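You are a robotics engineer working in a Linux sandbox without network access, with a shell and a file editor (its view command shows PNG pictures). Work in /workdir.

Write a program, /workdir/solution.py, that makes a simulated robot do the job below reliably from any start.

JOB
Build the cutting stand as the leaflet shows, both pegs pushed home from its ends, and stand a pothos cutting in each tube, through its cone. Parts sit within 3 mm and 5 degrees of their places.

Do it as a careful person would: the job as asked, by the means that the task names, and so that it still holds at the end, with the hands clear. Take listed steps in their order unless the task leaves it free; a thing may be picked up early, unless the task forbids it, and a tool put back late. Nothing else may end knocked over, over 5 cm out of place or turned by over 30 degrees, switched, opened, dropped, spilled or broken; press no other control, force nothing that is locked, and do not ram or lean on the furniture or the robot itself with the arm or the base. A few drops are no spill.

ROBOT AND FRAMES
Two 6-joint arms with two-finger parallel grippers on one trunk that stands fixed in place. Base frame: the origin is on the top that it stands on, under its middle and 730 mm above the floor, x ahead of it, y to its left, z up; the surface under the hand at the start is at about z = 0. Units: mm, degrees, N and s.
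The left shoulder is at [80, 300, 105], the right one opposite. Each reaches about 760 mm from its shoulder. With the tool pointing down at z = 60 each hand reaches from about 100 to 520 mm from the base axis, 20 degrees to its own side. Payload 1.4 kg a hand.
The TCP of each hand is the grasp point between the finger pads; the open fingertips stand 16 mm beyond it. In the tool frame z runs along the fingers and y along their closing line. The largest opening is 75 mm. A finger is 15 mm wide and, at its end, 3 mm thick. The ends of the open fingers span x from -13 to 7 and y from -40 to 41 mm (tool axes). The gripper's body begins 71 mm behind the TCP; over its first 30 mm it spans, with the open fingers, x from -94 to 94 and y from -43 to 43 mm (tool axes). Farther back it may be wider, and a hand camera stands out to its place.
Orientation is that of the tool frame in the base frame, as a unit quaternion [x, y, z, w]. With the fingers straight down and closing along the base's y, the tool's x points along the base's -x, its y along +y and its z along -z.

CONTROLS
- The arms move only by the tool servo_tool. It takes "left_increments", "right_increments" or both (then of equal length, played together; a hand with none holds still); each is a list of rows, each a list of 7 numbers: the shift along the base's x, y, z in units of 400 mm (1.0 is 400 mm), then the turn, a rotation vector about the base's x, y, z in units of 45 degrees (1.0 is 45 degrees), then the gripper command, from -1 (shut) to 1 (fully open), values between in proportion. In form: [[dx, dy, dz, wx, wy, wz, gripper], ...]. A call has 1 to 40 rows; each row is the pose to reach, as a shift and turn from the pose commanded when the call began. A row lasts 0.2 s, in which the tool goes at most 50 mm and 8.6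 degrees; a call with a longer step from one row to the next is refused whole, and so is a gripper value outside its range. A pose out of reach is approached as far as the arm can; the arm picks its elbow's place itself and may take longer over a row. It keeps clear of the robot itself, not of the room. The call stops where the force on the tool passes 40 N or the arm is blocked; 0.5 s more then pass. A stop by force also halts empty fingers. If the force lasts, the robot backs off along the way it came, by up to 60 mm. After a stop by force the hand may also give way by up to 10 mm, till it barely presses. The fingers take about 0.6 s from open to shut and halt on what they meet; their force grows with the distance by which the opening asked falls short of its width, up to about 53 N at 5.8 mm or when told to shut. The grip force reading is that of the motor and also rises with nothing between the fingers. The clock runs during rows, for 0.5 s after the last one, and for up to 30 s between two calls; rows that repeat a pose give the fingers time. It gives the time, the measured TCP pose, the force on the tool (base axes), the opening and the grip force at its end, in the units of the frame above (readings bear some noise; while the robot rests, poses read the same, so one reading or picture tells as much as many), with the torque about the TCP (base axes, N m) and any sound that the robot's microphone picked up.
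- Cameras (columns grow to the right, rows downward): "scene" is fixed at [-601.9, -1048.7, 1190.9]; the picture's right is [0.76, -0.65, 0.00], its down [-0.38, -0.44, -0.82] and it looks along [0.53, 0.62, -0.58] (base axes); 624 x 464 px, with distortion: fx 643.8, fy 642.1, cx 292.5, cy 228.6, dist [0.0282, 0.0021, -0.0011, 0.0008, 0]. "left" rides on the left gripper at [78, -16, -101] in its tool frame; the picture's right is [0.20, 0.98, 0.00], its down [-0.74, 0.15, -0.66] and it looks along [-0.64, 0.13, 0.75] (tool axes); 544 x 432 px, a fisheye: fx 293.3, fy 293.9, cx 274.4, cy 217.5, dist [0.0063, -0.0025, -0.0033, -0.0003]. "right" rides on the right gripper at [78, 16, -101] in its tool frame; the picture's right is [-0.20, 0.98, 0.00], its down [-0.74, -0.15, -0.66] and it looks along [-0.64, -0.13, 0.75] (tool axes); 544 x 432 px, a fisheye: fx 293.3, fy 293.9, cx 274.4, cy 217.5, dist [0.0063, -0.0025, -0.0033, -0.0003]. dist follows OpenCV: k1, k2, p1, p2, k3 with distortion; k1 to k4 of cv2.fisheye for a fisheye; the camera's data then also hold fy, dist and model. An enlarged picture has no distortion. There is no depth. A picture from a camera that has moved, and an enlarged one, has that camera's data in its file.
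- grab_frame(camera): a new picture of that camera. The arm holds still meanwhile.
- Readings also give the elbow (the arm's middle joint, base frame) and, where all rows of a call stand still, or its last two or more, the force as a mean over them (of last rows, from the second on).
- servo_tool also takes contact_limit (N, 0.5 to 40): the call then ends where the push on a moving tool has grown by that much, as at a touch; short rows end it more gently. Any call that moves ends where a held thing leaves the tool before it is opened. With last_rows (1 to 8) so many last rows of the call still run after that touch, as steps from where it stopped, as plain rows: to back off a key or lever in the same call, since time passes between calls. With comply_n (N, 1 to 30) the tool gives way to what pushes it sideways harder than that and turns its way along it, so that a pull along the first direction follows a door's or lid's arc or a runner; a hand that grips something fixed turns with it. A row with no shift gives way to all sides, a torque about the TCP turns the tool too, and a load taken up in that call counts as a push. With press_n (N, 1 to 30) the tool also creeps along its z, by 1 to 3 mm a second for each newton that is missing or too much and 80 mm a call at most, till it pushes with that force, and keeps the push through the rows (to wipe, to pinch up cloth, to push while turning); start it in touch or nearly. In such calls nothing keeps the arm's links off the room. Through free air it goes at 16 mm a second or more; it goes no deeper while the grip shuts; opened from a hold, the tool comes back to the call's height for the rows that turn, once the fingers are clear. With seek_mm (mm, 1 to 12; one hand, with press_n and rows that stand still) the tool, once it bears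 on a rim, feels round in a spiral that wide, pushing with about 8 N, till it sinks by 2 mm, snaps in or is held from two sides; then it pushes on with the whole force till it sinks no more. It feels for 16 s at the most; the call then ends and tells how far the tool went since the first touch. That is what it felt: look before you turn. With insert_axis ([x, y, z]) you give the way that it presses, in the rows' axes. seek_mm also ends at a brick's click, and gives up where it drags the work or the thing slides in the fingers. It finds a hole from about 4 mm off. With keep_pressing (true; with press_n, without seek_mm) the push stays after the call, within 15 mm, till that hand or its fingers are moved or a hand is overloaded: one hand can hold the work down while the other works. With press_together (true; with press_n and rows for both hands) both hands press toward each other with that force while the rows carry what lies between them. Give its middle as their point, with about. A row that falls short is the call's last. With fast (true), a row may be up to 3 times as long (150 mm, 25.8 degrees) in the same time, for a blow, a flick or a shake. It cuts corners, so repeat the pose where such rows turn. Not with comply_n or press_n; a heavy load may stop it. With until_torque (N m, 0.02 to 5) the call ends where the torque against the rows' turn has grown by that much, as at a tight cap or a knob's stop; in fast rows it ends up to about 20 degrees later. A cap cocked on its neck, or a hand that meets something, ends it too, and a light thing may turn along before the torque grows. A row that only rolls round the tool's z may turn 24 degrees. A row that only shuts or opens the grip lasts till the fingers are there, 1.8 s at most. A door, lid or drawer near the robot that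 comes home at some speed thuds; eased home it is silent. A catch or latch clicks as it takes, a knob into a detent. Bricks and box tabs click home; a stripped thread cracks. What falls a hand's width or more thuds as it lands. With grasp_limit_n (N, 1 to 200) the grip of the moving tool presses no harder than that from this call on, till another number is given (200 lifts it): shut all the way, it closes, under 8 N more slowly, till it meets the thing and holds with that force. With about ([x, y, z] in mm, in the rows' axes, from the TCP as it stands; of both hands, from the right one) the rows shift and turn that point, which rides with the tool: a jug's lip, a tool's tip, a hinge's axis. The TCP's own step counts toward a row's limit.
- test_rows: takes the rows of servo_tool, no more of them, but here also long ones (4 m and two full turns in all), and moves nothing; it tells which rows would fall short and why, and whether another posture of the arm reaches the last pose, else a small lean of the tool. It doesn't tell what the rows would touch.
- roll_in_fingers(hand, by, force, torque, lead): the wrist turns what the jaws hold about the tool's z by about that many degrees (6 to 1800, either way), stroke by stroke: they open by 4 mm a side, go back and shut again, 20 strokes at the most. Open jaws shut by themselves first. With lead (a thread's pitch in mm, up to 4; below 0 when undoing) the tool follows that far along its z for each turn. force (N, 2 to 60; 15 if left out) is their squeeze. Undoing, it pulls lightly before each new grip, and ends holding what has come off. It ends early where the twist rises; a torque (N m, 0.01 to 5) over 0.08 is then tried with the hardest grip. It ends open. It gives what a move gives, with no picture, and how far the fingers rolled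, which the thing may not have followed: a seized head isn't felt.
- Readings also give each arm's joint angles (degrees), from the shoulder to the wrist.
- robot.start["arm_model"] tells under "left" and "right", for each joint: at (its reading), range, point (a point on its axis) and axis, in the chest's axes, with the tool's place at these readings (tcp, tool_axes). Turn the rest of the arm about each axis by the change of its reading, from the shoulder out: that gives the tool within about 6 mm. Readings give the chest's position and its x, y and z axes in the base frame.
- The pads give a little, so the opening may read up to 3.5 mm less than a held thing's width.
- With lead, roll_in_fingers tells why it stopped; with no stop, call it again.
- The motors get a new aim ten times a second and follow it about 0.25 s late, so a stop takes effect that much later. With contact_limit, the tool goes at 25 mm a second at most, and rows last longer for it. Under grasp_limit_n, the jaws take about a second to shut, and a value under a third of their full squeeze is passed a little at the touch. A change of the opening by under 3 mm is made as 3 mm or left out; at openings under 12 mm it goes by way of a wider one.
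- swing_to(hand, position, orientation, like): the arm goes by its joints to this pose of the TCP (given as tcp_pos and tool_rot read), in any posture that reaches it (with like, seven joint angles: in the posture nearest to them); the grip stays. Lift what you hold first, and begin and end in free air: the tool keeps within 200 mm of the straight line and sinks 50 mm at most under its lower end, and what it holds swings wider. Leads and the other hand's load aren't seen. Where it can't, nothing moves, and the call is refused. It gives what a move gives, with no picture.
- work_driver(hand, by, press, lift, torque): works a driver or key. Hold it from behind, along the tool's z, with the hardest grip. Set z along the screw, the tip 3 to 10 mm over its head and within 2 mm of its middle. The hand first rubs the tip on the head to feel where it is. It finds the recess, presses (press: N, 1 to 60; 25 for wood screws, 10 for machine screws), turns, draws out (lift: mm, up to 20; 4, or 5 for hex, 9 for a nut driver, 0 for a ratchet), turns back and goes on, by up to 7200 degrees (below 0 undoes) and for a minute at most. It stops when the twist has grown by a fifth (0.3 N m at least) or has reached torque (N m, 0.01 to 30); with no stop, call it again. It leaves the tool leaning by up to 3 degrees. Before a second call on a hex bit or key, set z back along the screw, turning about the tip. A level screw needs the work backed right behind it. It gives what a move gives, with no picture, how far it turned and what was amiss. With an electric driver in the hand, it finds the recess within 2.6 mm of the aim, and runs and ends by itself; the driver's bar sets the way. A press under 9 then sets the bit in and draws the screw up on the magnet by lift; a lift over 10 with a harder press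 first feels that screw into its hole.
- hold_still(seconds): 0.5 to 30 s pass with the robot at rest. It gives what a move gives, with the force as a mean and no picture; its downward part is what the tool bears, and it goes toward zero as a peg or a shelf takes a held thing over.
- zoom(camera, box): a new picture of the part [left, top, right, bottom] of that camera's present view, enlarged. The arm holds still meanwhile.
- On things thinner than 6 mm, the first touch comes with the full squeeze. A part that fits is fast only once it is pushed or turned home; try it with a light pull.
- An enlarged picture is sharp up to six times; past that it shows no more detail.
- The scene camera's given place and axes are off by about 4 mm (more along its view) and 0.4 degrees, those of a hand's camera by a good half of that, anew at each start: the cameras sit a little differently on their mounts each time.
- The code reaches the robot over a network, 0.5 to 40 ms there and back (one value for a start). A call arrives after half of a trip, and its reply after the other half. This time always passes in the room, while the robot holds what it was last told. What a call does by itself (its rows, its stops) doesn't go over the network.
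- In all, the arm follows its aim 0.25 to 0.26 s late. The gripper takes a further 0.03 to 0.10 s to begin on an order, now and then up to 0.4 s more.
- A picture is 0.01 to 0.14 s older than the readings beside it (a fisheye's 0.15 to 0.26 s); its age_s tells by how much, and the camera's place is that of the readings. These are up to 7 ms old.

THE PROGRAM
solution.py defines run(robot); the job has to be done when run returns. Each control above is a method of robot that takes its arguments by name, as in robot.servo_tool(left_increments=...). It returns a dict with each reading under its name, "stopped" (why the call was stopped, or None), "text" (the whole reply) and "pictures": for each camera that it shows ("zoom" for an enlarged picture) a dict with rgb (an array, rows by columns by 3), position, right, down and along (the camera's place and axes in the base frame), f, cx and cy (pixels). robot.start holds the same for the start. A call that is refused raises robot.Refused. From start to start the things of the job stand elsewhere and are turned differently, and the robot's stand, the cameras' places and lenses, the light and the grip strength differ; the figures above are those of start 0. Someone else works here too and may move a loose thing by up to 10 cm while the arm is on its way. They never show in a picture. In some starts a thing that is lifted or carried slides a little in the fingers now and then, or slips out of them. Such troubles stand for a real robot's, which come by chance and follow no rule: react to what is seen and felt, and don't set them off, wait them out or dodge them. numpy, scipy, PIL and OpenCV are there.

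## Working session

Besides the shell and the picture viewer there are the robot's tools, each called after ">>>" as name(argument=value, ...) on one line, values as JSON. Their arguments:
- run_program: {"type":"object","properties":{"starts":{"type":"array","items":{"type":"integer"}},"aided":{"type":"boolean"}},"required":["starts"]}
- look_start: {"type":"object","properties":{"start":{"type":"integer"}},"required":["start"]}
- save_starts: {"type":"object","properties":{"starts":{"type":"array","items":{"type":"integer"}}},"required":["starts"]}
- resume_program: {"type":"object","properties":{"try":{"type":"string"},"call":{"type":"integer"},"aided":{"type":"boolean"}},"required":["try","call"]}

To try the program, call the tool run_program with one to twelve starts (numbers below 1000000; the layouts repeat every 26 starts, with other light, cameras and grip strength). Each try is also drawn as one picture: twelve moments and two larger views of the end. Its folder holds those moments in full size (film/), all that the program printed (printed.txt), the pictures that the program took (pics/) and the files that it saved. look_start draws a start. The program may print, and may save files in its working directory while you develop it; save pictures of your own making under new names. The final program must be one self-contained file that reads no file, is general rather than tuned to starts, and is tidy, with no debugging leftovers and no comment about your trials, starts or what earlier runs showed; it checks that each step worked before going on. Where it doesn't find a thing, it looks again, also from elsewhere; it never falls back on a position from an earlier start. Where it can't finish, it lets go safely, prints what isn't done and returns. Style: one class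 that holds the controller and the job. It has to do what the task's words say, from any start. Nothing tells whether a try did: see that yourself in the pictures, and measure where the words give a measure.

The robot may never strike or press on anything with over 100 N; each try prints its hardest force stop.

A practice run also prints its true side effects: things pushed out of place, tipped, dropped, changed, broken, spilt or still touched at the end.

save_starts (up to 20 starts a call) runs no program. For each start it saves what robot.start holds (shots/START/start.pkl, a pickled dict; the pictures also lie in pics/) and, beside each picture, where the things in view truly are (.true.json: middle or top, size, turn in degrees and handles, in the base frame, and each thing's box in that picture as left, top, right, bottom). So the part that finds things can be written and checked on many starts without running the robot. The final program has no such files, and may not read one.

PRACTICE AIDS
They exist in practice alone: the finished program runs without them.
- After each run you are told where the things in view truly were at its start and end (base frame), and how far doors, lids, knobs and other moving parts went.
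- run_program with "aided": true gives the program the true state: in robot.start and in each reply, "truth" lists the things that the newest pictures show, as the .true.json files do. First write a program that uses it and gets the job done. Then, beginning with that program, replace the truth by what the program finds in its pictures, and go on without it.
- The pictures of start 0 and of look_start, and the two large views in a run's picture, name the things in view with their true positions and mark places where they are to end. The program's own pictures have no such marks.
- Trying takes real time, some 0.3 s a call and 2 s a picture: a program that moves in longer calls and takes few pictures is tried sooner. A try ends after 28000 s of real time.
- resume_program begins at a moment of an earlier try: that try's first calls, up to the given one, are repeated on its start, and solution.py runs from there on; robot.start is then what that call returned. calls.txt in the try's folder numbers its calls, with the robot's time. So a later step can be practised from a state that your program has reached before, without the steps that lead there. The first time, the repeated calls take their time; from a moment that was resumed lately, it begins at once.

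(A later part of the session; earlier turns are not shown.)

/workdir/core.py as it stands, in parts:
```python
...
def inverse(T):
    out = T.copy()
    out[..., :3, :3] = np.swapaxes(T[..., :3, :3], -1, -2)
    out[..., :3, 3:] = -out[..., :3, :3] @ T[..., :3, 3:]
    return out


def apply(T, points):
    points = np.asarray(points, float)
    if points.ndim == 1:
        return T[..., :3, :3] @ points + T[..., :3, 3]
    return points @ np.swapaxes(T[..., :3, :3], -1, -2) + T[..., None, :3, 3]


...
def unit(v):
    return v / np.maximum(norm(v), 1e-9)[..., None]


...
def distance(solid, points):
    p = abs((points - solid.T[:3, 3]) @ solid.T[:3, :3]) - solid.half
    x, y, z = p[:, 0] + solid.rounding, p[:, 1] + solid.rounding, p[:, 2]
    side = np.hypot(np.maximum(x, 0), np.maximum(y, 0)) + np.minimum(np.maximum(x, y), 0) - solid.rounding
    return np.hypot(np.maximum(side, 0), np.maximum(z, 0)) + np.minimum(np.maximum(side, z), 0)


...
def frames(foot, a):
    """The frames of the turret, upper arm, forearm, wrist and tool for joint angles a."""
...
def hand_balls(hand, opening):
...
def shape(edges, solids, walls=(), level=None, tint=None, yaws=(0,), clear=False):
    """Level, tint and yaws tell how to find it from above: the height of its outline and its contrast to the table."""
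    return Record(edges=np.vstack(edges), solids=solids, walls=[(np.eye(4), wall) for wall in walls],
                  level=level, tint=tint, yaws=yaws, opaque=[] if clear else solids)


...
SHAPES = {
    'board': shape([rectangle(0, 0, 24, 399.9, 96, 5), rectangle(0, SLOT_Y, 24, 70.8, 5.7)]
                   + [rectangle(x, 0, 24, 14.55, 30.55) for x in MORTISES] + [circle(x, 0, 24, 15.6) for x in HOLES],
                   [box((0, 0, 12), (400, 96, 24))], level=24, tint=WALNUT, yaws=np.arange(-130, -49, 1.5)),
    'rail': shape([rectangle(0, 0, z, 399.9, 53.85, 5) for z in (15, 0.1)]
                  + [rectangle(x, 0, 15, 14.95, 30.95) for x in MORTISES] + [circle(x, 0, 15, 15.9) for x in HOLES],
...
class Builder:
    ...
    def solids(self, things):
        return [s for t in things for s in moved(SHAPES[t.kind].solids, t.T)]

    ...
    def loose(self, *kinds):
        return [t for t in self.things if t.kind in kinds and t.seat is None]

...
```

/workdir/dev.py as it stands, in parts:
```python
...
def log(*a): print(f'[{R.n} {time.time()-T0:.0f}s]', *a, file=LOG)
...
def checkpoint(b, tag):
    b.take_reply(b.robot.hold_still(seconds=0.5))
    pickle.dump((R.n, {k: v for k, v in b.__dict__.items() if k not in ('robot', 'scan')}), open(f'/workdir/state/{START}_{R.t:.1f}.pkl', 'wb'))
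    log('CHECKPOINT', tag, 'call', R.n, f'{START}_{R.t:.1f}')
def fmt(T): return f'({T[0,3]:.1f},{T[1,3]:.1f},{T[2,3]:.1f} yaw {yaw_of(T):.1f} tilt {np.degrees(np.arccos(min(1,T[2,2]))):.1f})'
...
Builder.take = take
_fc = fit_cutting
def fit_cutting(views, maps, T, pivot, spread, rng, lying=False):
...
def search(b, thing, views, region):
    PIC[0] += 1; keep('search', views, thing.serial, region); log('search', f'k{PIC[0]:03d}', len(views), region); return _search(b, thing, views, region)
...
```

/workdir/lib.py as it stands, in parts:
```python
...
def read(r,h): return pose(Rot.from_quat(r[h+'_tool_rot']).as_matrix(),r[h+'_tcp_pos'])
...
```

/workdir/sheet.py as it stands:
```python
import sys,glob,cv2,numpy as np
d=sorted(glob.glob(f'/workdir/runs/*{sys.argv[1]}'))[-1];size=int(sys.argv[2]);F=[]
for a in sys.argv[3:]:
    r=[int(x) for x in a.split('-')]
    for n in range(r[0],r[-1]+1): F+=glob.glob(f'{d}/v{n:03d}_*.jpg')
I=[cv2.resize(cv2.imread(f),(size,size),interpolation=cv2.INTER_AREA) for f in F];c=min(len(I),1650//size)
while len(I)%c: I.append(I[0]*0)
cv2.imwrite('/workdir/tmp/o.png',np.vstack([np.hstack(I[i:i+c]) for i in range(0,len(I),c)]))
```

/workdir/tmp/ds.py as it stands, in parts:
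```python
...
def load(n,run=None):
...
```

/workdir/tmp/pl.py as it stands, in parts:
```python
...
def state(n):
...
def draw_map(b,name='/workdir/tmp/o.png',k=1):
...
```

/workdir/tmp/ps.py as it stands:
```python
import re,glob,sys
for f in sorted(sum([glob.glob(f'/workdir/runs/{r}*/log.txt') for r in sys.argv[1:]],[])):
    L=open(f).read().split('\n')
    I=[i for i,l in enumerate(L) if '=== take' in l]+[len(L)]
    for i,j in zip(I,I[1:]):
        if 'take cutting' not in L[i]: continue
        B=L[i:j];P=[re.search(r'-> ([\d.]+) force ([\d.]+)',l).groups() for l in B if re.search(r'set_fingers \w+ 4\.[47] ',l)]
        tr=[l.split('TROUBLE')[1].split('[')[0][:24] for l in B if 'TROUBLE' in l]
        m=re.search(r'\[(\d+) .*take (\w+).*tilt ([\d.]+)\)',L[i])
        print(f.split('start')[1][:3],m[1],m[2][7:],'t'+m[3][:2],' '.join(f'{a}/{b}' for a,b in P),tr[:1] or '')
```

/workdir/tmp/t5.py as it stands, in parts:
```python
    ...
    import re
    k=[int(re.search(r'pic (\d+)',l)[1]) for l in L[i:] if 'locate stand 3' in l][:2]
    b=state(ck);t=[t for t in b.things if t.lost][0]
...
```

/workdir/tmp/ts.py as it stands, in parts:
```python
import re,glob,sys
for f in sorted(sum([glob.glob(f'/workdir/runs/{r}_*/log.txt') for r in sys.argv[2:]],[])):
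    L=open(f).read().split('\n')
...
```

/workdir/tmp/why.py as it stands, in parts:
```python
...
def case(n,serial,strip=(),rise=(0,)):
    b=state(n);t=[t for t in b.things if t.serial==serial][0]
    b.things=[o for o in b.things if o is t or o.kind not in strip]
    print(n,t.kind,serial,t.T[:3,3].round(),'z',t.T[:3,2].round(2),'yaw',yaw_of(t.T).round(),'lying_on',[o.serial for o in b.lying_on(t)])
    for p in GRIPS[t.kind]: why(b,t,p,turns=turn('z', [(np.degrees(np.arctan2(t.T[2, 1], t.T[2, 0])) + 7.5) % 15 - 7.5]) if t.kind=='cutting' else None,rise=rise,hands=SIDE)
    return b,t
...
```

```bash
cd /workdir/tmp; python3 ps.py 036 | cut -c1-230 | head -70
```

```text
210 674 21 t84 4.9/4.7 
210 738 22 t84 4.6/3.1 
210 812 20 t90 4.9/1.0 4.3/2.5 5.5/0.1 4.6/1.3 5.2/0.1 4.6/1.5 5.2/0.0 4.9/0.2 4.1/3.8 
210 868 20 t91 4.9/3.3 
210 923 23 t90 5.2/0.1 4.6/0.1 5.2/0.0 4.3/0.2 [' the fingers missed the ']
210 961 23 t90 4.9/1.5 4.3/2.8 4.9/0.9 4.3/3.3 
210 1004 23 t90 4.9/2.8 5.5/0.0 4.6/3.6 
214 267 23 t89 4.8/3.1 
214 847 21 t85 4.6/2.8 4.9/3.2 
214 921 22 t84 5.5/0.1 4.0/0.1 [' the fingers missed the ']
214 952 22 t90 4.8/3.6 
214 1004 20 t85 4.6/3.4 
214 1044 20 t79 4.8/2.7 5.1/2.2 4.8/4.3 
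214 1100 23 t90 4.4/3.8 
214 1140 23 t91 5.1/2.5 4.9/3.8 
219 736 20 t84 4.8/4.4 
219 804 23 t1. 4.4/1.0 5.5/0.0 5.2/0.1 4.8/1.4 4.8/0.2 5.2/0.0 4.4/1.3 4.4/2.7 4.8/0.1 4.8/0.4 4.4/4.4 
219 888 22 t85 4.8/2.8 4.8/2.5 5.2/1.6 4.4/3.5 
219 956 21 t85 5.2/0.2 4.4/3.5 
222 198 23 t79 5.7/0.2 4.9/0.2 4.9/2.6 5.3/0.1 4.9/0.2 4.6/2.4 5.3/0.0 4.9/1.0 4.6/2.9 
226 195 23 t90 5.1/2.1 5.0/2.3 4.6/5.3 
226 517 20 t84 5.0/2.8 5.0/1.1 4.6/3.5 
226 932 23 t91 5.7/0.6 5.5/0.1 5.2/1.0 4.8/2.7 5.1/0.4 4.7/3.5 
226 1010 21 t84 4.3/0.0 [' the fingers missed the ']
226 1053 20 t91 5.1/2.0 4.7/3.3 
226 1107 22 t85 5.2/0.0 4.4/0.0 [' the fingers missed the ']
228 209 22 t90 4.5/3.8 
228 767 22 t90 4.5/4.1 
228 831 23 t84 4.9/1.1 4.8/4.9 
228 901 20 t84 4.5/1.6 5.2/0.6 4.8/2.6 5.2/0.6 4.9/1.4 4.7/3.9 
228 977 21 t91 4.5/1.6 4.5/1.5 4.5/4.7 
229 832 21 t85 4.0/0.1 [' the fingers missed the ']
229 886 19 t84 4.8/4.4 
229 951 20 t90 5.6/0.1 5.1/1.6 4.7/3.6 
229 1008 22 t87  [' the cutting is not wher']
229 1067 22 t12 5.3/0.0 5.0/2.3 5.4/0.1 5.0/0.8 4.7/2.4 5.0/0.5 4.5/3.6 [' no cutting can be broug']
232 191 22 t90 4.5/4.5 
232 833 22 t91 5.2/2.4 4.5/3.0 4.9/3.1 
232 903 20 t84 4.9/0.6 5.6/0.5 5.2/0.4 4.5/2.1 4.9/1.2 5.6/0.1 4.5/1.7 4.9/1.4 5.2/0.1 4.9/0.5 4.9/0.4 4.5/3.8 
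232 994 21 t84 4.5/0.1 [' the fingers missed the ']
232 1035 23 t79 5.2/0.0 4.9/0.4 4.2/2.9 4.5/2.1 4.5/1.8 5.2/0.1 4.5/1.2 5.2/0.1 4.5/0.1 [' the fingers missed the ']
232 1083 23 t79 5.6/0.4 5.2/0.5 4.9/3.3 
232 1128 23 t79 4.5/2.8 4.5/3.1 
232 1181 21 t90 5.6/0.0 4.9/1.2 4.5/3.2 
232 1222 21 t90 5.6/0.1 5.6/0.0 5.2/1.1 4.9/2.9 5.6/0.1 5.6/0.0 5.6/0.1 5.2/1.3 4.5/3.4 [' the cutting slipped out']
233 729 21 t84 4.9/4.2 
233 792 20 t82 5.2/0.1 4.5/0.0 [' the fingers missed the ']
233 837 22 t84 5.2/0.1 4.9/0.6 5.6/0.1 3.8/0.1 [' the fingers missed the ']
233 888 23 t91 4.5/3.8 
233 942 22 t91 5.2/2.1 4.9/4.0 [' no cutting can be broug']
```

```bash
cd /workdir/tmp; cat > cg.py <<'EOF'
import re,glob,sys
from ds import *
rows=[]
for f in sorted(sum([glob.glob(f'/workdir/runs/{r}_*/log.txt') for r in sys.argv[1:]],[])):
    L=open(f).read().split('\n')
    I=[i for i,l in enumerate(L) if '=== take' in l]+[len(L)]
    for i,j in zip(I,I[1:]):
        if 'take cutting' not in L[i]: continue
        cp=[l for l in L[:i] if 'CHECKPOINT' in l][-1].split()[-1]
        m=re.search(r'\[(\d+) .*take cutting(\d+).*tilt ([\d.]+)\) (\w+)\[(\d)\].*tcp \[(.*?)\] lean (\d+) a \[(.*?)\]',L[i])
        ser=int(m[2]);hand=m[4]
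        # pose from the last kept cutting fit before the first closing
        B=L[i:j];k=[n for n,l in enumerate(B) if re.search(r'set_fingers \w+ 4\.[47] ',l)]
        if not k: continue
        pics=[int(re.search(r'pic (\d+)',l)[1]) for l in B[:k[0]] if 'fit_cutting' in l]
        if not pics: continue
        try: T=pickle.load(open(f.replace('log.txt',f'k{pics[-1]:03d}.pkl'),'rb'))[3][3][0]
        except Exception as e: continue
        try: d=pickle.load(open(f'/workdir/state/{cp}.pkl','rb'))[1]
        except Exception: continue
        tcp=np.array(m[6].split(),float);a=np.array(m[8].split(),float);G=frames(d['arms'][hand].foot,a)[-1]
        P=[re.search(r'-> ([\d.]+) force ([\d.]+)',B[n]).groups() for n in k]
        tr=[l.split('TROUBLE')[1].split('[')[0][:24] for l in B if 'TROUBLE' in l]
        miss=bool(tr) and 'missed' in tr[0]
        side=unit(np.cross(T[:3,2],(0,0,1)));leafside=np.sign(side@T[:3,1]);top=-leafside*side  # toppling direction
        y=G[:3,1]*np.sign(G[:3,1]@top)  # closing axis toward the topple side
        roll=np.degrees(np.arctan2(T[2,1],abs(T[2,0])))
        z=tcp[2];loc=inverse(G)@T
        # where the stem crosses the pads' middle (x=0)
        s=-loc[0,3]/loc[0,2];p=apply(loc,(0,0,s));h=apply(T,(0,0,s))[2]
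        op=22 if m[5]=='0' else 15
        F=hand_balls(hand,op);pts=apply(inverse(T)@G,F[:,:3]);lg=min((distance(sd,pts)-F[:,3]).min() for sd in SHAPES['cutting'].solids[1:])
        low=apply(G,F[:,:3])[:,2].min()
        rows.append((np.degrees(np.arcsin(y[2])),f"{f.split('/')[3][:3]}/{f.split('start')[1][:3]} {m[1]:>4} t{float(m[3]):.0f} roll{roll:4.0f} f{m[5]} s{s:4.0f} h{h:3.0f} tip{16-p[2]:5.1f} L{m[7]:>3} topple-side-up{np.degrees(np.arcsin(y[2])):4.0f} low{low:4.0f} leafgap{lg:3.0f} n{len(P)} {'MISS' if miss else ''}",float(m[3])))
for r in sorted(rows,key=lambda r:(r[2]>87.5,r[0])): print(r[1])
EOF
python3 cg.py 032 035 036
```

```text
035/189  945 t80 roll -48 f0 s 143 h 29 tip 10.9 L 60 topple-side-up -45 low  10 leafgap  9 n3 
035/191 1228 t80 roll -38 f0 s 147 h 27 tip  3.5 L 60 topple-side-up -44 low  15 leafgap  9 n11 
032/166  910 t84 roll   1 f0 s 150 h 17 tip  2.9 L 90 topple-side-up -31 low   9 leafgap  6 n6 
032/175  836 t78 roll -66 f0 s 139 h 32 tip  6.5 L 60 topple-side-up -30 low  18 leafgap 14 n3 
035/191 1059 t78 roll -55 f0 s 140 h 29 tip  8.1 L 75 topple-side-up -29 low  16 leafgap  8 n2 
035/191 1174 t80 roll -42 f0 s 141 h 27 tip  0.9 L 60 topple-side-up -15 low  20 leafgap 12 n13 MISS
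032/171 1067 t80 roll -43 f0 s 142 h 28 tip  9.8 L 75 topple-side-up -15 low  15 leafgap  8 n1 
036/228  831 t85 roll  11 f0 s 143 h 14 tip  4.4 L 90 topple-side-up -15 low   6 leafgap  6 n2 
032/171  488 t80 roll -40 f0 s 146 h 28 tip 11.1 L 90 topple-side-up -15 low  12 leafgap  7 n1 
035/189 1003 t84 roll   1 f0 s 144 h 18 tip  5.0 L 60 topple-side-up -15 low   7 leafgap  9 n5 
032/171 1133 t84 roll   1 f0 s 143 h 17 tip 13.2 L 90 topple-side-up -15 low   0 leafgap  1 n1 
035/183  785 t78 roll -55 f0 s 141 h 30 tip  2.3 L 75 topple-side-up -14 low  24 leafgap 13 n8 
035/190  223 t86 roll -48 f0 s 146 h 37 tip 14.6 L 75 topple-side-up  -1 low  22 leafgap 10 n2 
036/210  674 t84 roll   3 f0 s 141 h 16 tip 13.8 L 90 topple-side-up  -1 low   1 leafgap  4 n1 
035/186  203 t80 roll -39 f0 s 143 h 27 tip  8.4 L 60 topple-side-up  -1 low  17 leafgap 12 n8 
032/158  741 t86 roll   9 f0 s 141 h 15 tip 11.8 L 90 topple-side-up  -1 low   2 leafgap  4 n1 
032/162 1754 t84 roll   6 f0 s 142 h 15 tip  7.0 L 75 topple-side-up  -0 low   7 leafgap 13 n8 MISS
035/194  892 t85 roll   6 f0 s 144 h 17 tip 11.4 L 90 topple-side-up  -0 low   5 leafgap  3 n1 
036/226  517 t85 roll  10 f0 s 142 h 15 tip  9.1 L 90 topple-side-up  -0 low   5 leafgap  5 n3 
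032/175  977 t84 roll  -0 f0 s 140 h 18 tip  7.1 L 60 topple-side-up  -0 low   8 leafgap 11 n3 
032/179 1009 t84 roll   7 f1 s 156 h 17 tip -0.6 L 60 topple-side-up  -0 low  15 leafgap  1 n8 MISS
032/169 1062 t79 roll -45 f0 s 137 h 26 tip  6.3 L 90 topple-side-up  -0 low  19 leafgap 10 n1 
035/194  792 t85 roll   4 f0 s 141 h 16 tip  4.9 L 60 topple-side-up  -0 low   9 leafgap 12 n2 
035/182  198 t82 roll -40 f0 s 143 h 30 tip  1.5 L 75 topple-side-up  -0 low  28 leafgap 12 n1 
032/179 1097 t85 roll   2 f0 s 140 h 17 tip 11.6 L 90 topple-side-up  -0 low   5 leafgap  6 n7 
036/214  921 t84 roll   2 f0 s 145 h 17 tip 12.5 L 60 topple-side-up  -0 low   3 leafgap  8 n2 MISS
032/175  904 t79 roll -49 f0 s 145 h 30 tip  9.7 L 75 topple-side-up  -0 low  19 leafgap  4 n6 
036/233  729 t85 roll   3 f0 s 144 h 16 tip 11.7 L 90 topple-side-up  -0 low   4 leafgap  4 n1 
032/158  808 t85 roll  12 f0 s 143 h 14 tip 11.1 L 90 topple-side-up  -0 low   3 leafgap  2 n1 
032/162 1627 t85 roll   3 f0 s 144 h 16 tip  7.0 L 60 topple-side-up   0 low   7 leafgap  9 n7 
032/166  763 t85 roll  -0 f0 s 140 h 18 tip 11.0 L 90 topple-side-up   0 low   6 leafgap  4 n2 
036/214 1004 t85 roll  13 f0 s 142 h 15 tip 10.1 L 75 topple-side-up   0 low   3 leafgap 10 n1 
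035/191  565 t86 roll  11 f0 s 139 h 16 tip  9.3 L 60 topple-side-up   0 low   5 leafgap 12 n1 
036/229  886 t85 roll   9 f0 s 143 h 13 tip 11.9 L 75 topple-side-up   0 low   0 leafgap 13 n1 
036/232 1128 t79 roll -45 f0 s 141 h 28 tip 10.7 L 75 topple-side-up   0 low  17 leafgap  5 n2 
036/210  738 t84 roll   1 f0 s 141 h 17 tip 14.4 L 90 topple-side-up   0 low   2 leafgap  3 n1 
035/189 1099 t79 roll -47 f0 s 142 h 28 tip 10.3 L 75 topple-side-up   0 low  17 leafgap  4 n2 
036/214 1044 t79 roll -52 f0 s 146 h 31 tip 12.3 L 75 topple-side-up   0 low  18 leafgap  3 n3 
036/219  804 t2 roll -85 f0 s 135 h140 tip  5.9 L 60 topple-side-up   1 low 130 leafgap  7 n11 
032/162 1467 t84 roll   0 f0 s 138 h 17 tip  0.9 L 60 topple-side-up  14 low  10 leafgap 13 n8 MISS
036/219  956 t85 roll   6 f0 s 141 h 15 tip -4.1 L 60 topple-side-up  15 low  12 leafgap 11 n2 
036/232  903 t84 roll   6 f0 s 142 h 15 tip  8.9 L 90 topple-side-up  15 low   2 leafgap  3 n12 
036/226 1107 t85 roll  12 f1 s 158 h 14 tip -2.0 L105 topple-side-up  15 low  10 leafgap  3 n2 MISS
036/233  792 t83 roll   9 f0 s 143 h 20 tip  8.1 L 90 topple-side-up  15 low   7 leafgap  2 n2 MISS
035/194  958 t85 roll   6 f0 s 135 h 15 tip  4.9 L 60 topple-side-up  15 low   4 leafgap 17 n8 
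035/191  902 t85 roll   6 f0 s 142 h 17 tip 15.3 L 90 topple-side-up  15 low  -2 leafgap -1 n10 
035/187  200 t86 roll -43 f0 s 144 h 36 tip  9.8 L 75 topple-side-up  15 low  23 leafgap  9 n6 
035/189 1058 t85 roll   9 f0 s 142 h 16 tip  7.5 L120 topple-side-up  15 low   4 leafgap  8 n2 
036/214  847 t85 roll   5 f0 s 145 h 16 tip  8.7 L 60 topple-side-up  16 low   2 leafgap  9 n2 
036/232 1035 t79 roll -45 f0 s 129 h 25 tip -0.5 L105 topple-side-up  29 low  17 leafgap 22 n9 MISS
036/233  837 t84 roll   7 f0 s 138 h 17 tip  7.2 L 60 topple-side-up  29 low   2 leafgap 13 n4 MISS
036/222  198 t86 roll -41 f0 s 140 h 35 tip 10.3 L105 topple-side-up  30 low  18 leafgap  9 n9 
036/232  994 t85 roll   3 f1 s 157 h 18 tip  0.7 L 60 topple-side-up  30 low   9 leafgap  1 n1 MISS
036/219  736 t85 roll   4 f0 s 141 h 16 tip  3.5 L 90 topple-side-up  30 low   5 leafgap  2 n1 
036/229  832 t85 roll   9 f0 s 148 h 14 tip  1.0 L 90 topple-side-up  30 low   7 leafgap -1 n1 MISS
036/219  888 t85 roll   7 f0 s 140 h 15 tip  1.6 L 60 topple-side-up  30 low   5 leafgap 12 n4 
036/232 1083 t79 roll -50 f0 s 144 h 29 tip 11.2 L105 topple-side-up  44 low   8 leafgap  7 n3 
032/175  770 t81 roll -24 f0 s 146 h 25 tip  7.1 L 90 topple-side-up  44 low   9 leafgap -0 n2 
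032/171  937 t85 roll   9 f0 s 131 h 13 tip  1.2 L105 topple-side-up  45 low   0 leafgap 20 n1 
032/166  830 t85 roll  11 f0 s 142 h 14 tip  2.4 L 90 topple-side-up  45 low   5 leafgap  0 n2 
035/194 1024 t79 roll -44 f0 s 139 h 27 tip  4.0 L 90 topple-side-up  58 low  11 leafgap  6 n2 MISS
035/191  988 t85 roll   6 f0 s 137 h 15 tip  6.5 L 90 topple-side-up  59 low  -6 leafgap  2 n1 
036/226 1010 t85 roll  10 f0 s 138 h 12 tip  2.7 L 90 topple-side-up  59 low  -2 leafgap  3 n1 MISS
035/183  741 t84 roll   7 f0 s 145 h 19 tip  2.5 L 90 topple-side-up  59 low   5 leafgap -1 n2 MISS
035/194  848 t84 roll   3 f0 s 139 h 16 tip  5.8 L 90 topple-side-up  59 low  -1 leafgap  0 n1 MISS
036/228  901 t85 roll   9 f0 s 132 h 12 tip -0.5 L 90 topple-side-up  60 low   2 leafgap  7 n6 
032/166  972 t84 roll   7 f0 s 138 h 17 tip -4.3 L 60 topple-side-up  60 low   7 leafgap 13 n1 
032/179  845 t85 roll   4 f0 s 140 h 16 tip  7.4 L 90 topple-side-up  60 low   2 leafgap -2 n12 MISS
035/194 1061 t80 roll -41 f0 s 144 h 27 tip  4.3 L 90 topple-side-up  71 low   3 leafgap  0 n5 
036/229 1067 t125 roll  89 f0 s 130 h 19 tip  2.5 L 90 topple-side-up -12 low   7 leafgap  5 n7 
032/171 1185 t125 roll  90 f0 s 142 h 12 tip  0.6 L 90 topple-side-up -12 low   1 leafgap  4 n5 
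032/158 1008 t91 roll  45 f0 s 144 h  2 tip  1.3 L 90 topple-side-up  -0 low   0 leafgap 12 n9 
032/169 1134 t91 roll  41 f0 s 146 h  2 tip -1.4 L 90 topple-side-up  -0 low   3 leafgap  4 n2 
036/228  209 t92 roll  41 f0 s 130 h  1 tip -1.4 L105 topple-side-up  -0 low   1 leafgap 22 n1 
035/191 1301 t92 roll  50 f0 s 142 h  1 tip -1.4 L 90 topple-side-up  -0 low   2 leafgap 14 n2 
035/194 1122 t90 roll  37 f1 s  89 h  3 tip  3.5 L135 topple-side-up  -0 low  -5 leafgap 62 n3 MISS
036/229  951 t91 roll  46 f0 s 140 h  0 tip -0.3 L 90 topple-side-up  -0 low   0 leafgap  5 n3 
032/162 1688 t91 roll  36 f0 s 133 h  3 tip -0.6 L 60 topple-side-up  -0 low  -0 leafgap 17 n8 
036/210  923 t90 roll  53 f0 s 139 h  1 tip -6.0 L 60 topple-side-up  -0 low   3 leafgap 12 n4 MISS
036/232 1181 t91 roll  46 f1 s 115 h  2 tip  0.4 L 90 topple-side-up  -0 low   1 leafgap 37 n3 
032/179  938 t91 roll  47 f0 s 148 h  3 tip  1.8 L 60 topple-side-up  -0 low  -2 leafgap  7 n2 
032/158 1060 t91 roll  47 f0 s 140 h  1 tip  1.5 L 90 topple-side-up  -0 low  -1 leafgap  4 n7 
036/232 1222 t91 roll  44 f0 s 142 h  0 tip -1.2 L 90 topple-side-up  -0 low   1 leafgap  6 n9 
032/179 1268 t91 roll  46 f0 s 130 h  3 tip -2.5 L 60 topple-side-up  -0 low   2 leafgap 19 n2 
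036/210  868 t91 roll  40 f0 s 145 h  0 tip -0.8 L 90 topple-side-up  -0 low   1 leafgap  3 n1 
032/169 1005 t90 roll  44 f0 s 144 h  2 tip  0.3 L 90 topple-side-up  -0 low   1 leafgap  3 n1 
036/210 1004 t91 roll  39 f0 s 142 h  1 tip -1.8 L 90 topple-side-up  -0 low   3 leafgap  5 n3 
036/226 1053 t92 roll  45 f0 s 138 h  1 tip  0.4 L 90 topple-side-up  -0 low   1 leafgap  6 n2 
032/179 1221 t90 roll  37 f1 s 101 h  1 tip -2.3 L105 topple-side-up  -0 low   2 leafgap 46 n3 
036/210  961 t91 roll  51 f0 s 127 h  2 tip  0.8 L 60 topple-side-up  -0 low  -2 leafgap 17 n4 
036/232  191 t91 roll  40 f0 s 143 h  1 tip  0.2 L 90 topple-side-up  -0 low   1 leafgap  3 n1 
036/233  888 t91 roll  41 f0 s 140 h  2 tip -1.6 L 90 topple-side-up  -0 low   4 leafgap  6 n1 
036/232  833 t91 roll  39 f0 s 142 h  1 tip  2.2 L 90 topple-side-up   0 low  -1 leafgap  2 n3 
032/162 1868 t91 roll  47 f0 s 143 h  1 tip  0.5 L 90 topple-side-up   0 low  -0 leafgap  5 n3 
036/228  977 t91 roll  47 f0 s 139 h  2 tip -6.8 L 60 topple-side-up   0 low   4 leafgap 12 n3 
032/162  323 t90 roll  39 f0 s 147 h  1 tip -0.5 L 75 topple-side-up   0 low  -0 leafgap  9 n1 
036/233  942 t92 roll  44 f0 s 141 h  3 tip -3.4 L 60 topple-side-up   0 low   3 leafgap 11 n2 
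032/162 1544 t91 roll  47 f0 s 130 h  2 tip -3.2 L 60 topple-side-up   0 low   1 leafgap 19 n4 
036/214  267 t90 roll  36 f0 s 143 h  2 tip  1.8 L 75 topple-side-up   0 low  -1 leafgap 11 n1 
036/214 1140 t91 roll  47 f0 s 144 h  1 tip  0.6 L 90 topple-side-up   0 low  -0 leafgap  5 n2 
032/162 1832 t91 roll  41 f0 s 138 h  1 tip -7.1 L 60 topple-side-up   0 low   3 leafgap 13 n1 
036/228  767 t91 roll  45 f0 s 138 h  2 tip  1.9 L 90 topple-side-up   0 low  -0 leafgap  5 n1 
035/191 1131 t89 roll  48 f1 s  55 h  2 tip  1.9 L 60 topple-side-up   0 low  -3 leafgap  7 n3 
032/169  429 t91 roll  51 f0 s 143 h  2 tip  1.5 L 90 topple-side-up   0 low   0 leafgap 13 n3 
032/169  546 t91 roll  41 f0 s 144 h  2 tip  2.8 L 90 topple-side-up   0 low  -1 leafgap 11 n3 
032/169  481 t125 roll  86 f0 s 142 h 15 tip  1.0 L 90 topple-side-up   0 low   9 leafgap  4 n2 
036/226  932 t91 roll  40 f0 s 144 h  2 tip  0.2 L 90 topple-side-up   0 low   2 leafgap  3 n6 
036/214  952 t91 roll  45 f0 s 123 h  1 tip -8.3 L 60 topple-side-up   0 low   4 leafgap 24 n1 
032/169 1289 t90 roll  37 f0 s 125 h  3 tip -5.6 L 60 topple-side-up   0 low   4 leafgap 23 n5 
032/179 1160 t91 roll  37 f0 s 141 h  2 tip -2.1 L 75 topple-side-up   1 low   2 leafgap 14 n4 
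036/214 1100 t91 roll  38 f0 s 144 h  1 tip  2.2 L 90 topple-side-up   1 low  -1 leafgap 12 n1 
036/226  195 t92 roll  47 f0 s 129 h  1 tip  4.2 L 90 topple-side-up   1 low  -4 leafgap  7 n3 
035/191 1342 t91 roll  47 f0 s 131 h  1 tip  1.7 L 90 topple-side-up   1 low  -1 leafgap  8 n1 
032/158  951 t91 roll  39 f1 s 161 h  1 tip  5.4 L 75 topple-side-up   1 low  -6 leafgap -2 n1 
035/189  876 t124 roll  86 f0 s 141 h 14 tip  1.8 L 90 topple-side-up  12 low   4 leafgap  3 n2 
032/169 1189 t123 roll  73 f0 s 130 h 20 tip  3.1 L 90 topple-side-up  13 low  11 leafgap  3 n2 
032/158  886 t96 roll  49 f1 s  77 h 10 tip -0.2 L 90 topple-side-up  15 low   7 leafgap 72 n8 
036/210  812 t96 roll  52 f1 s  74 h 11 tip -0.8 L105 topple-side-up  15 low   9 leafgap 68 n9 
```

```bash
cd /workdir/tmp; cat > w1.py <<'EOF'
from why import *
ims=[]
for n,S in (('226_2802.9',(21,22)),('233_2453.0',(20,22)),('229_2654.9',(21,)),('183_1837.0',())):
    b=state(n)
    S=[t.serial for t in b.loose('cutting')]
    for s in S: case(n,s)
    im=draw_map(b,None);ims.append(im[:520,100:1500])
cv2.imwrite('o.png',np.vstack([np.hstack([cv2.resize(i,None,fx=.65,fy=.65,interpolation=cv2.INTER_AREA) for i in ims[k:k+2]]) for k in (0,2)]))
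EOF
python3 w1.py 2>&1 | cut -c1-260
```

```text
226_2802.9 cutting 21 [572.  51.   3.] z [0.7 0.7 0. ] yaw 133.0 lying_on []
   left 0 no reach; best slack -99.0 [-25.  nan  nan  nan -28. 115.] reachable but low -3.2
   right 0 no reach; best slack -99.0 [ 35.  nan  nan  nan  -5. 173.] reachable but low -33.3
   left 0 no reach; best slack -99.0 [-37.  nan  nan  nan -29. 101.] reachable but low -2.3
   right 0 2 reach; ok 0 [('cutting20', np.float64(-23.4), 'lean', 135, 'at', [-10.0, 10.0, 1.0]), ('block3', np.float64(-27.0), 'lean', 135, 'at', [-10.0, 10.0, 21.0])]
226_2802.9 cutting 22 [538.  52.   3.] z [ 0.1  1.  -0. ] yaw 173.0 lying_on []
   left 0 10 reach; ok 0 [('floor', np.float64(2.2), 'lean', 60, 'at', [-11.0, 11.0, 151.0]), ('floor', np.float64(2.2), 'lean', 90, 'at', [-10.0, 10.0, 142.0]), ('floor', np.float64(1.9), 'lean', 75, 'at', [-10.0, 10.0, 146.0])]
   right 0 no reach; best slack -99.0 [ 37.  nan  nan  nan -21. 138.] reachable but low -6.5
   left 0 31 reach; ok 0 [('floor', np.float64(2.2), 'lean', 60, 'at', [-11.0, 11.0, 144.0]), ('floor', np.float64(2.2), 'lean', 75, 'at', [-10.0, 10.0, 159.0]), ('floor', np.float64(2.2), 'lean', 60, 'at', [-11.0, 11.0, 164.0])]
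   right 0 2 reach; ok 0 [('cutting20', np.float64(-31.3), 'lean', 135, 'at', [-10.0, 10.0, 1.0]), ('cutting20', np.float64(-32.6), 'lean', 135, 'at', [-10.0, 10.0, 21.0])]
233_2453.0 cutting 20 [623. 252.   3.] z [-0.1  1.   0. ] yaw -175.0 lying_on []
   left 0 no reach; best slack -99.0 [ -4.  nan  nan  nan -29.  79.] reachable but low -2.1
   right 0 no reach; best slack -99.0 [ 45.  nan  nan  nan -24. 133.] reachable but low None
   left 0 no reach; best slack -99.0 [-16.  nan  nan  nan -27.  65.] reachable but low -1.1
   right 0 no reach; best slack -99.0 [ 37.  nan  nan  nan -26. 125.] reachable but low None
229_2654.9 cutting 21 [683. 140.   3.] z [-0.1  1.   0. ] yaw -175.0 lying_on []
   left 0 no reach; best slack -99.0 [-13.  nan  nan  nan -29.  68.] reachable but low -4.9
   right 0 no reach; best slack -99.0 [ 36.  nan  nan  nan -27. 124.] reachable but low None
   left 0 no reach; best slack -99.0 [-23.  nan  nan  nan -26.  57.] reachable but low -3.0
   right 0 no reach; best slack -99.0 [ 27.  nan  nan  nan -29. 114.] reachable but low -7.6
183_1837.0 cutting 20 [446. 604.   4.] z [-0.4 -0.9  0.1] yaw -90.0 lying_on []
   left 0 171 reach; ok 109 [('floor', np.float64(17.0), 'lean', 75, 'at', [-15.0, 0.0, 146.0]), ('rail5', np.float64(16.8), 'lean', 60, 'at', [-15.0, 0.0, 151.0]), ('floor', np.float64(15.9), 'lean', 60, 'at', [-15.0, 0.0, 139.0])]
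   right 0 no reach; best slack -99.0 [ 66.  nan  nan  nan  -1. 180.] reachable but low None
   left 0 276 reach; ok 167 [('floor', np.float64(18.2), 'lean', 60, 'at', [-15.0, 0.0, 164.0]), ('floor', np.float64(18.2), 'lean', 75, 'at', [-15.0, 0.0, 159.0]), ('floor', np.float64(16.9), 'lean', 90, 'at', [-14.0, 0.0, 155.0])]
   right 0 no reach; best slack -99.0 [ 67.  nan  nan  nan  -1. 179.] reachable but low None
183_1837.0 cutting 21 [295. 585.   3.] z [ 0.1 -1.   0.1] yaw -87.0 lying_on []
   left 0 190 reach; ok 158 [('floor', np.float64(17.1), 'lean', 75, 'at', [-12.0, 0.0, 145.0]), ('floor', np.float64(17.0), 'lean', 60, 'at', [-12.0, 0.0, 149.0]), ('floor', np.float64(17.0), 'lean', 75, 'at', [-12.0, 0.0, 145.0])]
   right 0 no reach; best slack -99.0 [ 66.  nan  nan  nan -18. 156.] reachable but low -6.7
   left 0 264 reach; ok 217 [('self', np.float64(20.0), 'lean', 75, 'at', [-15.0, 0.0, 159.0]), ('self', np.float64(20.0), 'lean', 60, 'at', [-15.0, 0.0, 164.0]), ('floor', np.float64(19.5), 'lean', 90, 'at', [-14.0, 0.0, 155.0])]
   right 0 no reach; best slack -99.0 [ 72.  nan  nan  nan -10. 158.] reachable but low -1.9
183_1837.0 cutting 22 [684. 399.   3.] z [0.2 1.  0. ] yaw 168.0 lying_on []
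   left 0 no reach; best slack -99.0 [ 10.  nan  nan  nan -29. 114.] reachable but low -4.5
   right 0 no reach; best slack -99.0 [ 49.  nan  nan  nan -16. 153.] reachable but low None
   left 0 no reach; best slack -99.0 [ -1.  nan  nan  nan -30. 101.] reachable but low -2.6
   right 0 no reach; best slack -99.0 [ 44.  nan  nan  nan -18. 149.] reachable but low None
183_1837.0 cutting 23 [537. 543.   3.] z [ 0.1 -1.   0.2] yaw -10.0 lying_on []
   left 0 210 reach; ok 9 [('block3', np.float64(9.6), 'lean', 75, 'at', [-14.0, 4.0, 146.0]), ('block3', np.float64(7.7), 'lean', 105, 'at', [-14.0, 4.0, 138.0]), ('block3', np.float64(6.3), 'lean', 75, 'at', [-9.0, 2.0, 144.0])]
   right 0 no reach; best slack -99.0 [ 51.  nan  nan  nan  -9. 123.] reachable but low None
   left 0 210 reach; ok 8 [('block3', np.float64(10.0), 'lean', 105, 'at', [-14.0, 4.0, 131.0]), ('block3', np.float64(8.6), 'lean', 90, 'at', [-13.0, 3.0, 155.0]), ('block3', np.float64(5.6), 'lean', 105, 'at', [-14.0, 4.0, 111.0])]
   right 0 no reach; best slack -99.0 [ 60.  nan  nan  nan   8. 130.] reachable but low None
```

View /workdir/tmp/o.png

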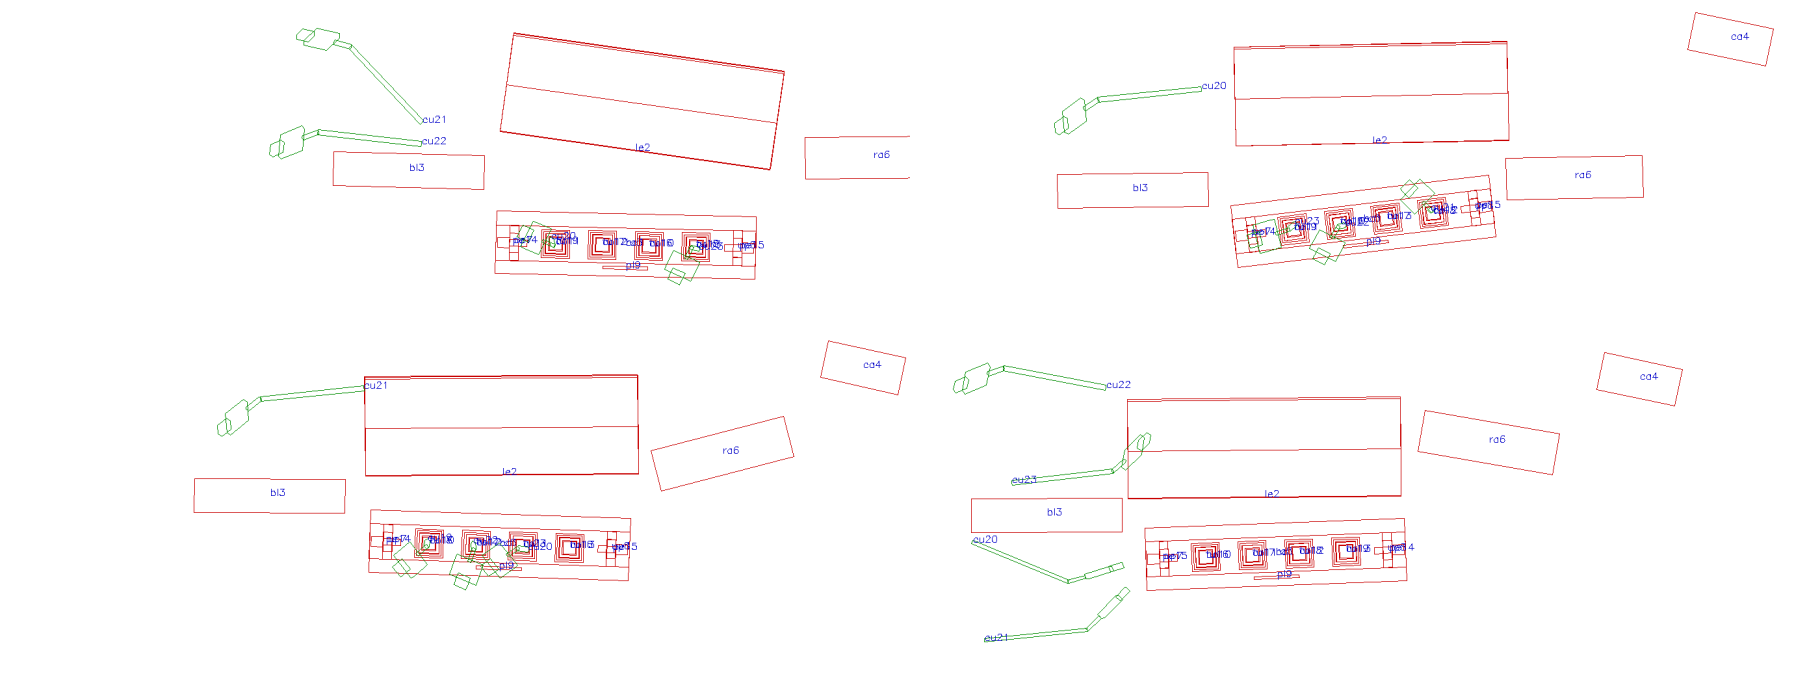

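```bash
cd /workdir; grep -E "===|FAILED|REFUSED|REPLY" runs/036_start218/log.txt | cut -c1-250 | tail -22; echo; grep -E "===|FAILED|REFUSED|REPLY" runs/036_start222/log.txt | cut -c1-250 | tail -14; cat lg.sh
```

```text
[177 449s] === take upright8 (582.8,-475.6,6.9 yaw -57.3 tilt 0.0) right[0] cost 3.5 seat 172 tcp [ 0.  0. 66.] lean 60 a [-30.  41.  75.  26. -50. -44.]
[208 537s] mount === upright8 SEATED host board (441.9,-327.6,9.2 yaw -93.8 tilt 0.2)
[209 538s] === take upright7 (550.4,-425.1,7.0 yaw -57.3 tilt 0.0) right[0] cost 4.1 seat -172 tcp [ 0.  0. 66.] lean 40 a [-21.  37.  73.  45. -31. -46.]
[242 635s] mount === upright7 SEATED host board (464.4,15.1,8.4 yaw -93.7 tilt 0.2)
[243 636s] === take rail5 (310.4,-125.5,-0.3 yaw -100.8 tilt 0.1) right[0] cost 5.9 seat 0 tcp [ 6. -0. 18.] lean 30 a [ 27.   1. 130.  30. -23. -48.]
[285 762s] mount === rail5 SEATED host board (453.0,-156.0,86.0 yaw -93.7 tilt 0.0)
[286 763s] === take peg15 (468.0,-561.7,0.1 yaw -137.2 tilt 0.0) right[0] cost 9.4 seat 174 tcp [-13.   0.  18.] lean 7 a [-38.  50.  59.  70.  -7.  99.]
[327 890s] mount === peg15 LOST host board (440.5,-347.8,100.5 yaw 86.2 tilt 0.2)
[338 908s] find_lost === peg15 loose host board (440.6,-347.1,100.4 yaw 85.1 tilt 1.0)
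[355 946s] squeeze_home === peg15 SEATED host board (442.2,-330.3,100.5 yaw 86.3 tilt 0.1)
[356 947s] === take peg14 (516.1,385.0,-0.2 yaw 55.6 tilt 0.0) left[0] cost 7.8 seat -174 tcp [-22.   0.  18.] lean 42 a [  0.  28. 102.  25. -33. -47.]
[361 956s] === TROUBLE the peg is not where it was ['take', 'take']
[372 969s] find_lost === peg14 loose host None (516.2,384.7,0.5 yaw 54.4 tilt 0.0)
[373 970s] === take peg14 (516.2,384.7,0.5 yaw 54.4 tilt 0.0) left[0] cost 8.5 seat -174 tcp [-22.   0.  18.] lean 42 a [  0.  27. 102.  24. -33. -46.]
[405 1066s] mount === peg14 loose host board (466.0,18.0,100.8 yaw -93.7 tilt 0.1)
[444 1140s] find_lost === board1 loose host None (452.9,-155.6,0.1 yaw -93.7 tilt 0.2)
[480 1223s] find_lost === peg14 loose host None (447.2,69.2,15.4 yaw 27.3 tilt 164.5)
[480 1223s] === TROUBLE the peg is not home yet ['g', 'squeeze_home']
[481 1229s] === TROUBLE no peg can be brought to its seat []
[482 1231s] === TROUBLE no peg can be brought to its seat []
[483 1232s] === TROUBLE no peg can be brought to its seat []
[484 1234s] === TROUBLE no peg can be brought to its seat []

[365 832s] === take peg15 (305.4,-196.4,0.2 yaw 6.8 tilt 0.0) right[0] cost 6.2 seat 174 tcp [-21.   0.  19.] lean 35 a [ 30. -20. 151.  18.  13.  19.]
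[397 924s] mount === peg15 loose host board (443.0,-149.1,100.6 yaw 91.7 tilt 0.6)
[415 963s] squeeze_home === peg15 SEATED host board (444.1,-134.9,100.9 yaw 91.7 tilt 0.1)
[416 964s] === take peg14 (164.6,68.0,-0.3 yaw 172.1 tilt 0.0) left[0] cost 8.3 seat -174 tcp [-16.   0.  18.] lean 14 a [-50.  20. 111.  60.  10. -41.]
[446 1041s] mount === peg14 loose host board (433.2,222.7,101.6 yaw -88.6 tilt 0.5)
[462 1076s] squeeze_home === peg14 SEATED host board (433.2,213.9,100.5 yaw -88.3 tilt 0.1)
[463 1076s] === take plate9 (456.3,-372.3,11.9 yaw -91.9 tilt 0.1) right[0] cost 7.7 seat 0 tcp [-0. -8. 34.] lean 50 a [-13.   3. 134.  -6.  -8.  -7.]
[477 1100s] REPLY servo_tool tcp [151.1, 581.4, 373.5] [468.5, -378.3, 218.9] {} stopped in row 5 (right hand): the held thing left the tool; the commanded pose is now the measured one ['stopped in row 5 (right hand): the held thing left the tool; th
[478 1101s] === TROUBLE the plate slipped out of the right hand ['g', 'mount', 'sight_seat', 'go_to', 'g', 'go', 'follow', 'command', 'lose']
[488 1116s] find_lost === plate9 loose host rack (473.7,-379.5,1.7 yaw -90.2 tilt 2.1)
[489 1118s] === TROUBLE no plate can be brought to its seat []
[490 1119s] === TROUBLE no plate can be brought to its seat []
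[491 1121s] === TROUBLE no plate can be brought to its seat []
[492 1122s] === TROUBLE no plate can be brought to its seat []
#!/bin/bash
# lg.sh RUN_start from to [width] [exclude-regex]
awk -v a=$2 -v b=$3 '{n=substr($1,2)+0} n>=a && n<=b' /workdir/runs/$1/log.txt | grep -v -E "CHECKPOINT|${5:-^$}" | sed -E 's/^\[([0-9]+) [0-9]+s\]/\1/; s/  +/ /g' | cut -c1-${4:-150}
```

```bash
cd /workdir; ./lg.sh 036_start218 373 420 170 | tail -48; echo; ./lg.sh 036_start222 463 489 170
```

```text
373 === take peg14 (516.2,384.7,0.5 yaw 54.4 tilt 0.0) left[0] cost 8.5 seat -174 tcp [-22. 0. 18.] lean 42 a [ 0. 27. 102. 24. -33. -46.]
374 set_fingers left 32 -> 32.4 force 0.1
376 settle False [-0.6 1. 0.5] rot [0.1 0. 0.1]
377 locate peg 1 pic 66 share 0.52 n 72 moved [ 2.9 -0. 0.1 -0. 0. -0.5] (517.9,387.1,0.6 yaw 53.9 tilt 0.1)
377 warmth 0.45
380 settle True [ 0.8 -0.2 -0.1] rot [ 0.1 -0.1 0.1]
382 settle True [-0.2 -0.3 -0.9] rot [-0.1 -0.1 -0.2]
384 set_fingers left 0 -> 14.9 force 59.0
386 held pic 67 share 0.68 n 39 slid [ 0.2 -0.2 0.4 0. 0.4 -0.1]
387 held pic 68 share 0.86 n 48 slid [ 1.1 -0. -0.3 0. 9.8 -0. ]
387 held pic 69 share 0.66 n 29 slid [-18.2 -0. -1.2 0. 2.9 -0. ]
387 held pic 70 share 0.48 n 41 slid [-13.8 0.1 -5.3 -0.1 -12.2 0. ]
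387 held pic 71 share 0.34 n 43 slid [ 0. 0. -0.1 -0. 0. 0. ]
389 settle True [ 0.1 -0.2 -0.5] rot [0.2 0.3 0.1]
390 held pic 72 share 0.79 n 50 slid [-0.4 0.1 0.7 0. 0.4 -0. ]
391 locate stand 1 pic 73 share 0.74 n 289 moved [ 1.1 -0.6 -0. -0.1 0. -0.1] (452.9,-157.1,-0.0 yaw -93.9 tilt 0.1)
394 settle True [0.2 0.1 0.3] rot [0.2 0.1 0.1]
396 left_to_go 21.4 [-21.4 -0.5 -2.4 -0.4 0.2 0.2] F [-0.6, 0.9, -1.2] w 14.9
397 left_to_go 21.5 [-21.5 0.6 -2.3 -0.2 0.7 0.4] F [-0.8, 0.6, -0.5] w 14.9
398 left_to_go 19.0 [-19. -0.6 -0.8 -0.1 0.1 -0.1] F [-1.4, 0.9, -0.5] w 14.9
399 left_to_go 19.8 [-19.9 0.9 -1.9 -0.2 0.2 0.4] F [1.6, 3.0, 0.4] w 14.9
401 set_fingers left 32 -> 32.0 force 0.1
403 settle False [0.7 0.6 3.3] rot [-0.2 -0.3 0.2]
404 locate stand 1 pic 74 share 0.80 n 425 moved [-1.1 1.7 -0. -0. 0. 0.2] (454.7,-156.1,-0.0 yaw -93.7 tilt 0.1)
405 locate_along peg 1 pic 75 share 0.54 n 53 moved [-0. 0.2 -0.3 0. -0.2 -0.1] (466.0,18.0,100.8 yaw -93.7 tilt 0.1)
405 offset peg14 gap 0.0 aside 0.3
405 mount === peg14 loose host board (466.0,18.0,100.8 yaw -93.7 tilt 0.1)
407 set_fingers left 70 -> 70.0 force 0.0
409 settle False [-1.2 0.1 -1.7] rot [ 0.1 0.2 -0.1]
410 locate stand 1 pic 76 share 0.87 n 726 moved [ 0.9 -0.6 0.2 -0. 0. 0.1] (454.0,-157.0,0.2 yaw -93.6 tilt 0.0)
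414 settle False [-1.1 0.4 -0.3] rot [ 0.2 0.3 -0.2]
416 set_fingers left 0 -> 13.1 force 59.0
417 set_fingers left 0 -> 13.1 force 58.8
419 set_fingers left 70 -> 70.4 force 0.1

463 === take plate9 (456.3,-372.3,11.9 yaw -91.9 tilt 0.1) right[0] cost 7.7 seat 0 tcp [-0. -8. 34.] lean 50 a [-13. 3. 134. -6. -8. -7.]
464 set_fingers right 75 -> 74.9 force 0.1
467 settle False [ 0.5 0.8 -0.8] rot [0.1 0.1 0.1]
468 locate plate 1 pic 74 share 0.62 n 112 moved [-0.2 0.4 -0.4 -0. 0.1 0. ] (456.7,-372.1,11.5 yaw -91.9 tilt 0.1)
471 settle True [0.4 1.1 0. ] rot [ 0. -0.1 0. ]
473 settle True [-0.1 0.3 0.5] rot [ 0. -0.1 -0.1]
474 set_fingers right 0 -> 69.2 force 53.5
476 held pic 75 share 0.94 n 265 slid [-1.9 0.2 1.4 -0.3 2.3 -0.1]
477 REPLY servo_tool tcp [151.1, 581.4, 373.5] [468.5, -378.3, 218.9] {} stopped in row 5 (right hand): the held thing left the tool; the commanded pose is now the measur
478 set_fingers right 75 -> 74.9 force 0.1
478 === TROUBLE the plate slipped out of the right hand ['g', 'mount', 'sight_seat', 'go_to', 'g', 'go', 'follow', 'command', 'lose']
488 locate plate 3 pic 78 share 0.33 n 113 moved [-7.9 7.3 0.4 -0.6 -0.8 0.1] (479.4,-379.2,2.1 yaw -94.3 tilt 4.0)
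488 locate plate 3 pic 81 share 0.56 n 192 moved [-7.2 1.7 0.2 -3.8 1.2 4.2] (473.7,-379.5,1.7 yaw -90.2 tilt 2.1)
488 find_lost === plate9 loose host rack (473.7,-379.5,1.7 yaw -90.2 tilt 2.1)
489 === TROUBLE no plate can be brought to its seat []
```

```bash
cd /workdir; python3 sheet.py 036_start218 420 72-77; cp tmp/o.png tmp/o1.png; python3 sheet.py 036_start222 420 76-81; python3 - <<'EOF'
import cv2,numpy as np
a=cv2.imread('/workdir/tmp/o1.png');b=cv2.imread('/workdir/tmp/o.png')
w=max(a.shape[1],b.shape[1]);p=lambda x:np.pad(x,((0,0),(0,w-x.shape[1]),(0,0)))
cv2.imwrite('/workdir/tmp/o.png',np.vstack([p(a),p(b)]));print(a.shape,b.shape)
EOF
```

```text
(840, 1260, 3) (840, 1260, 3)
```

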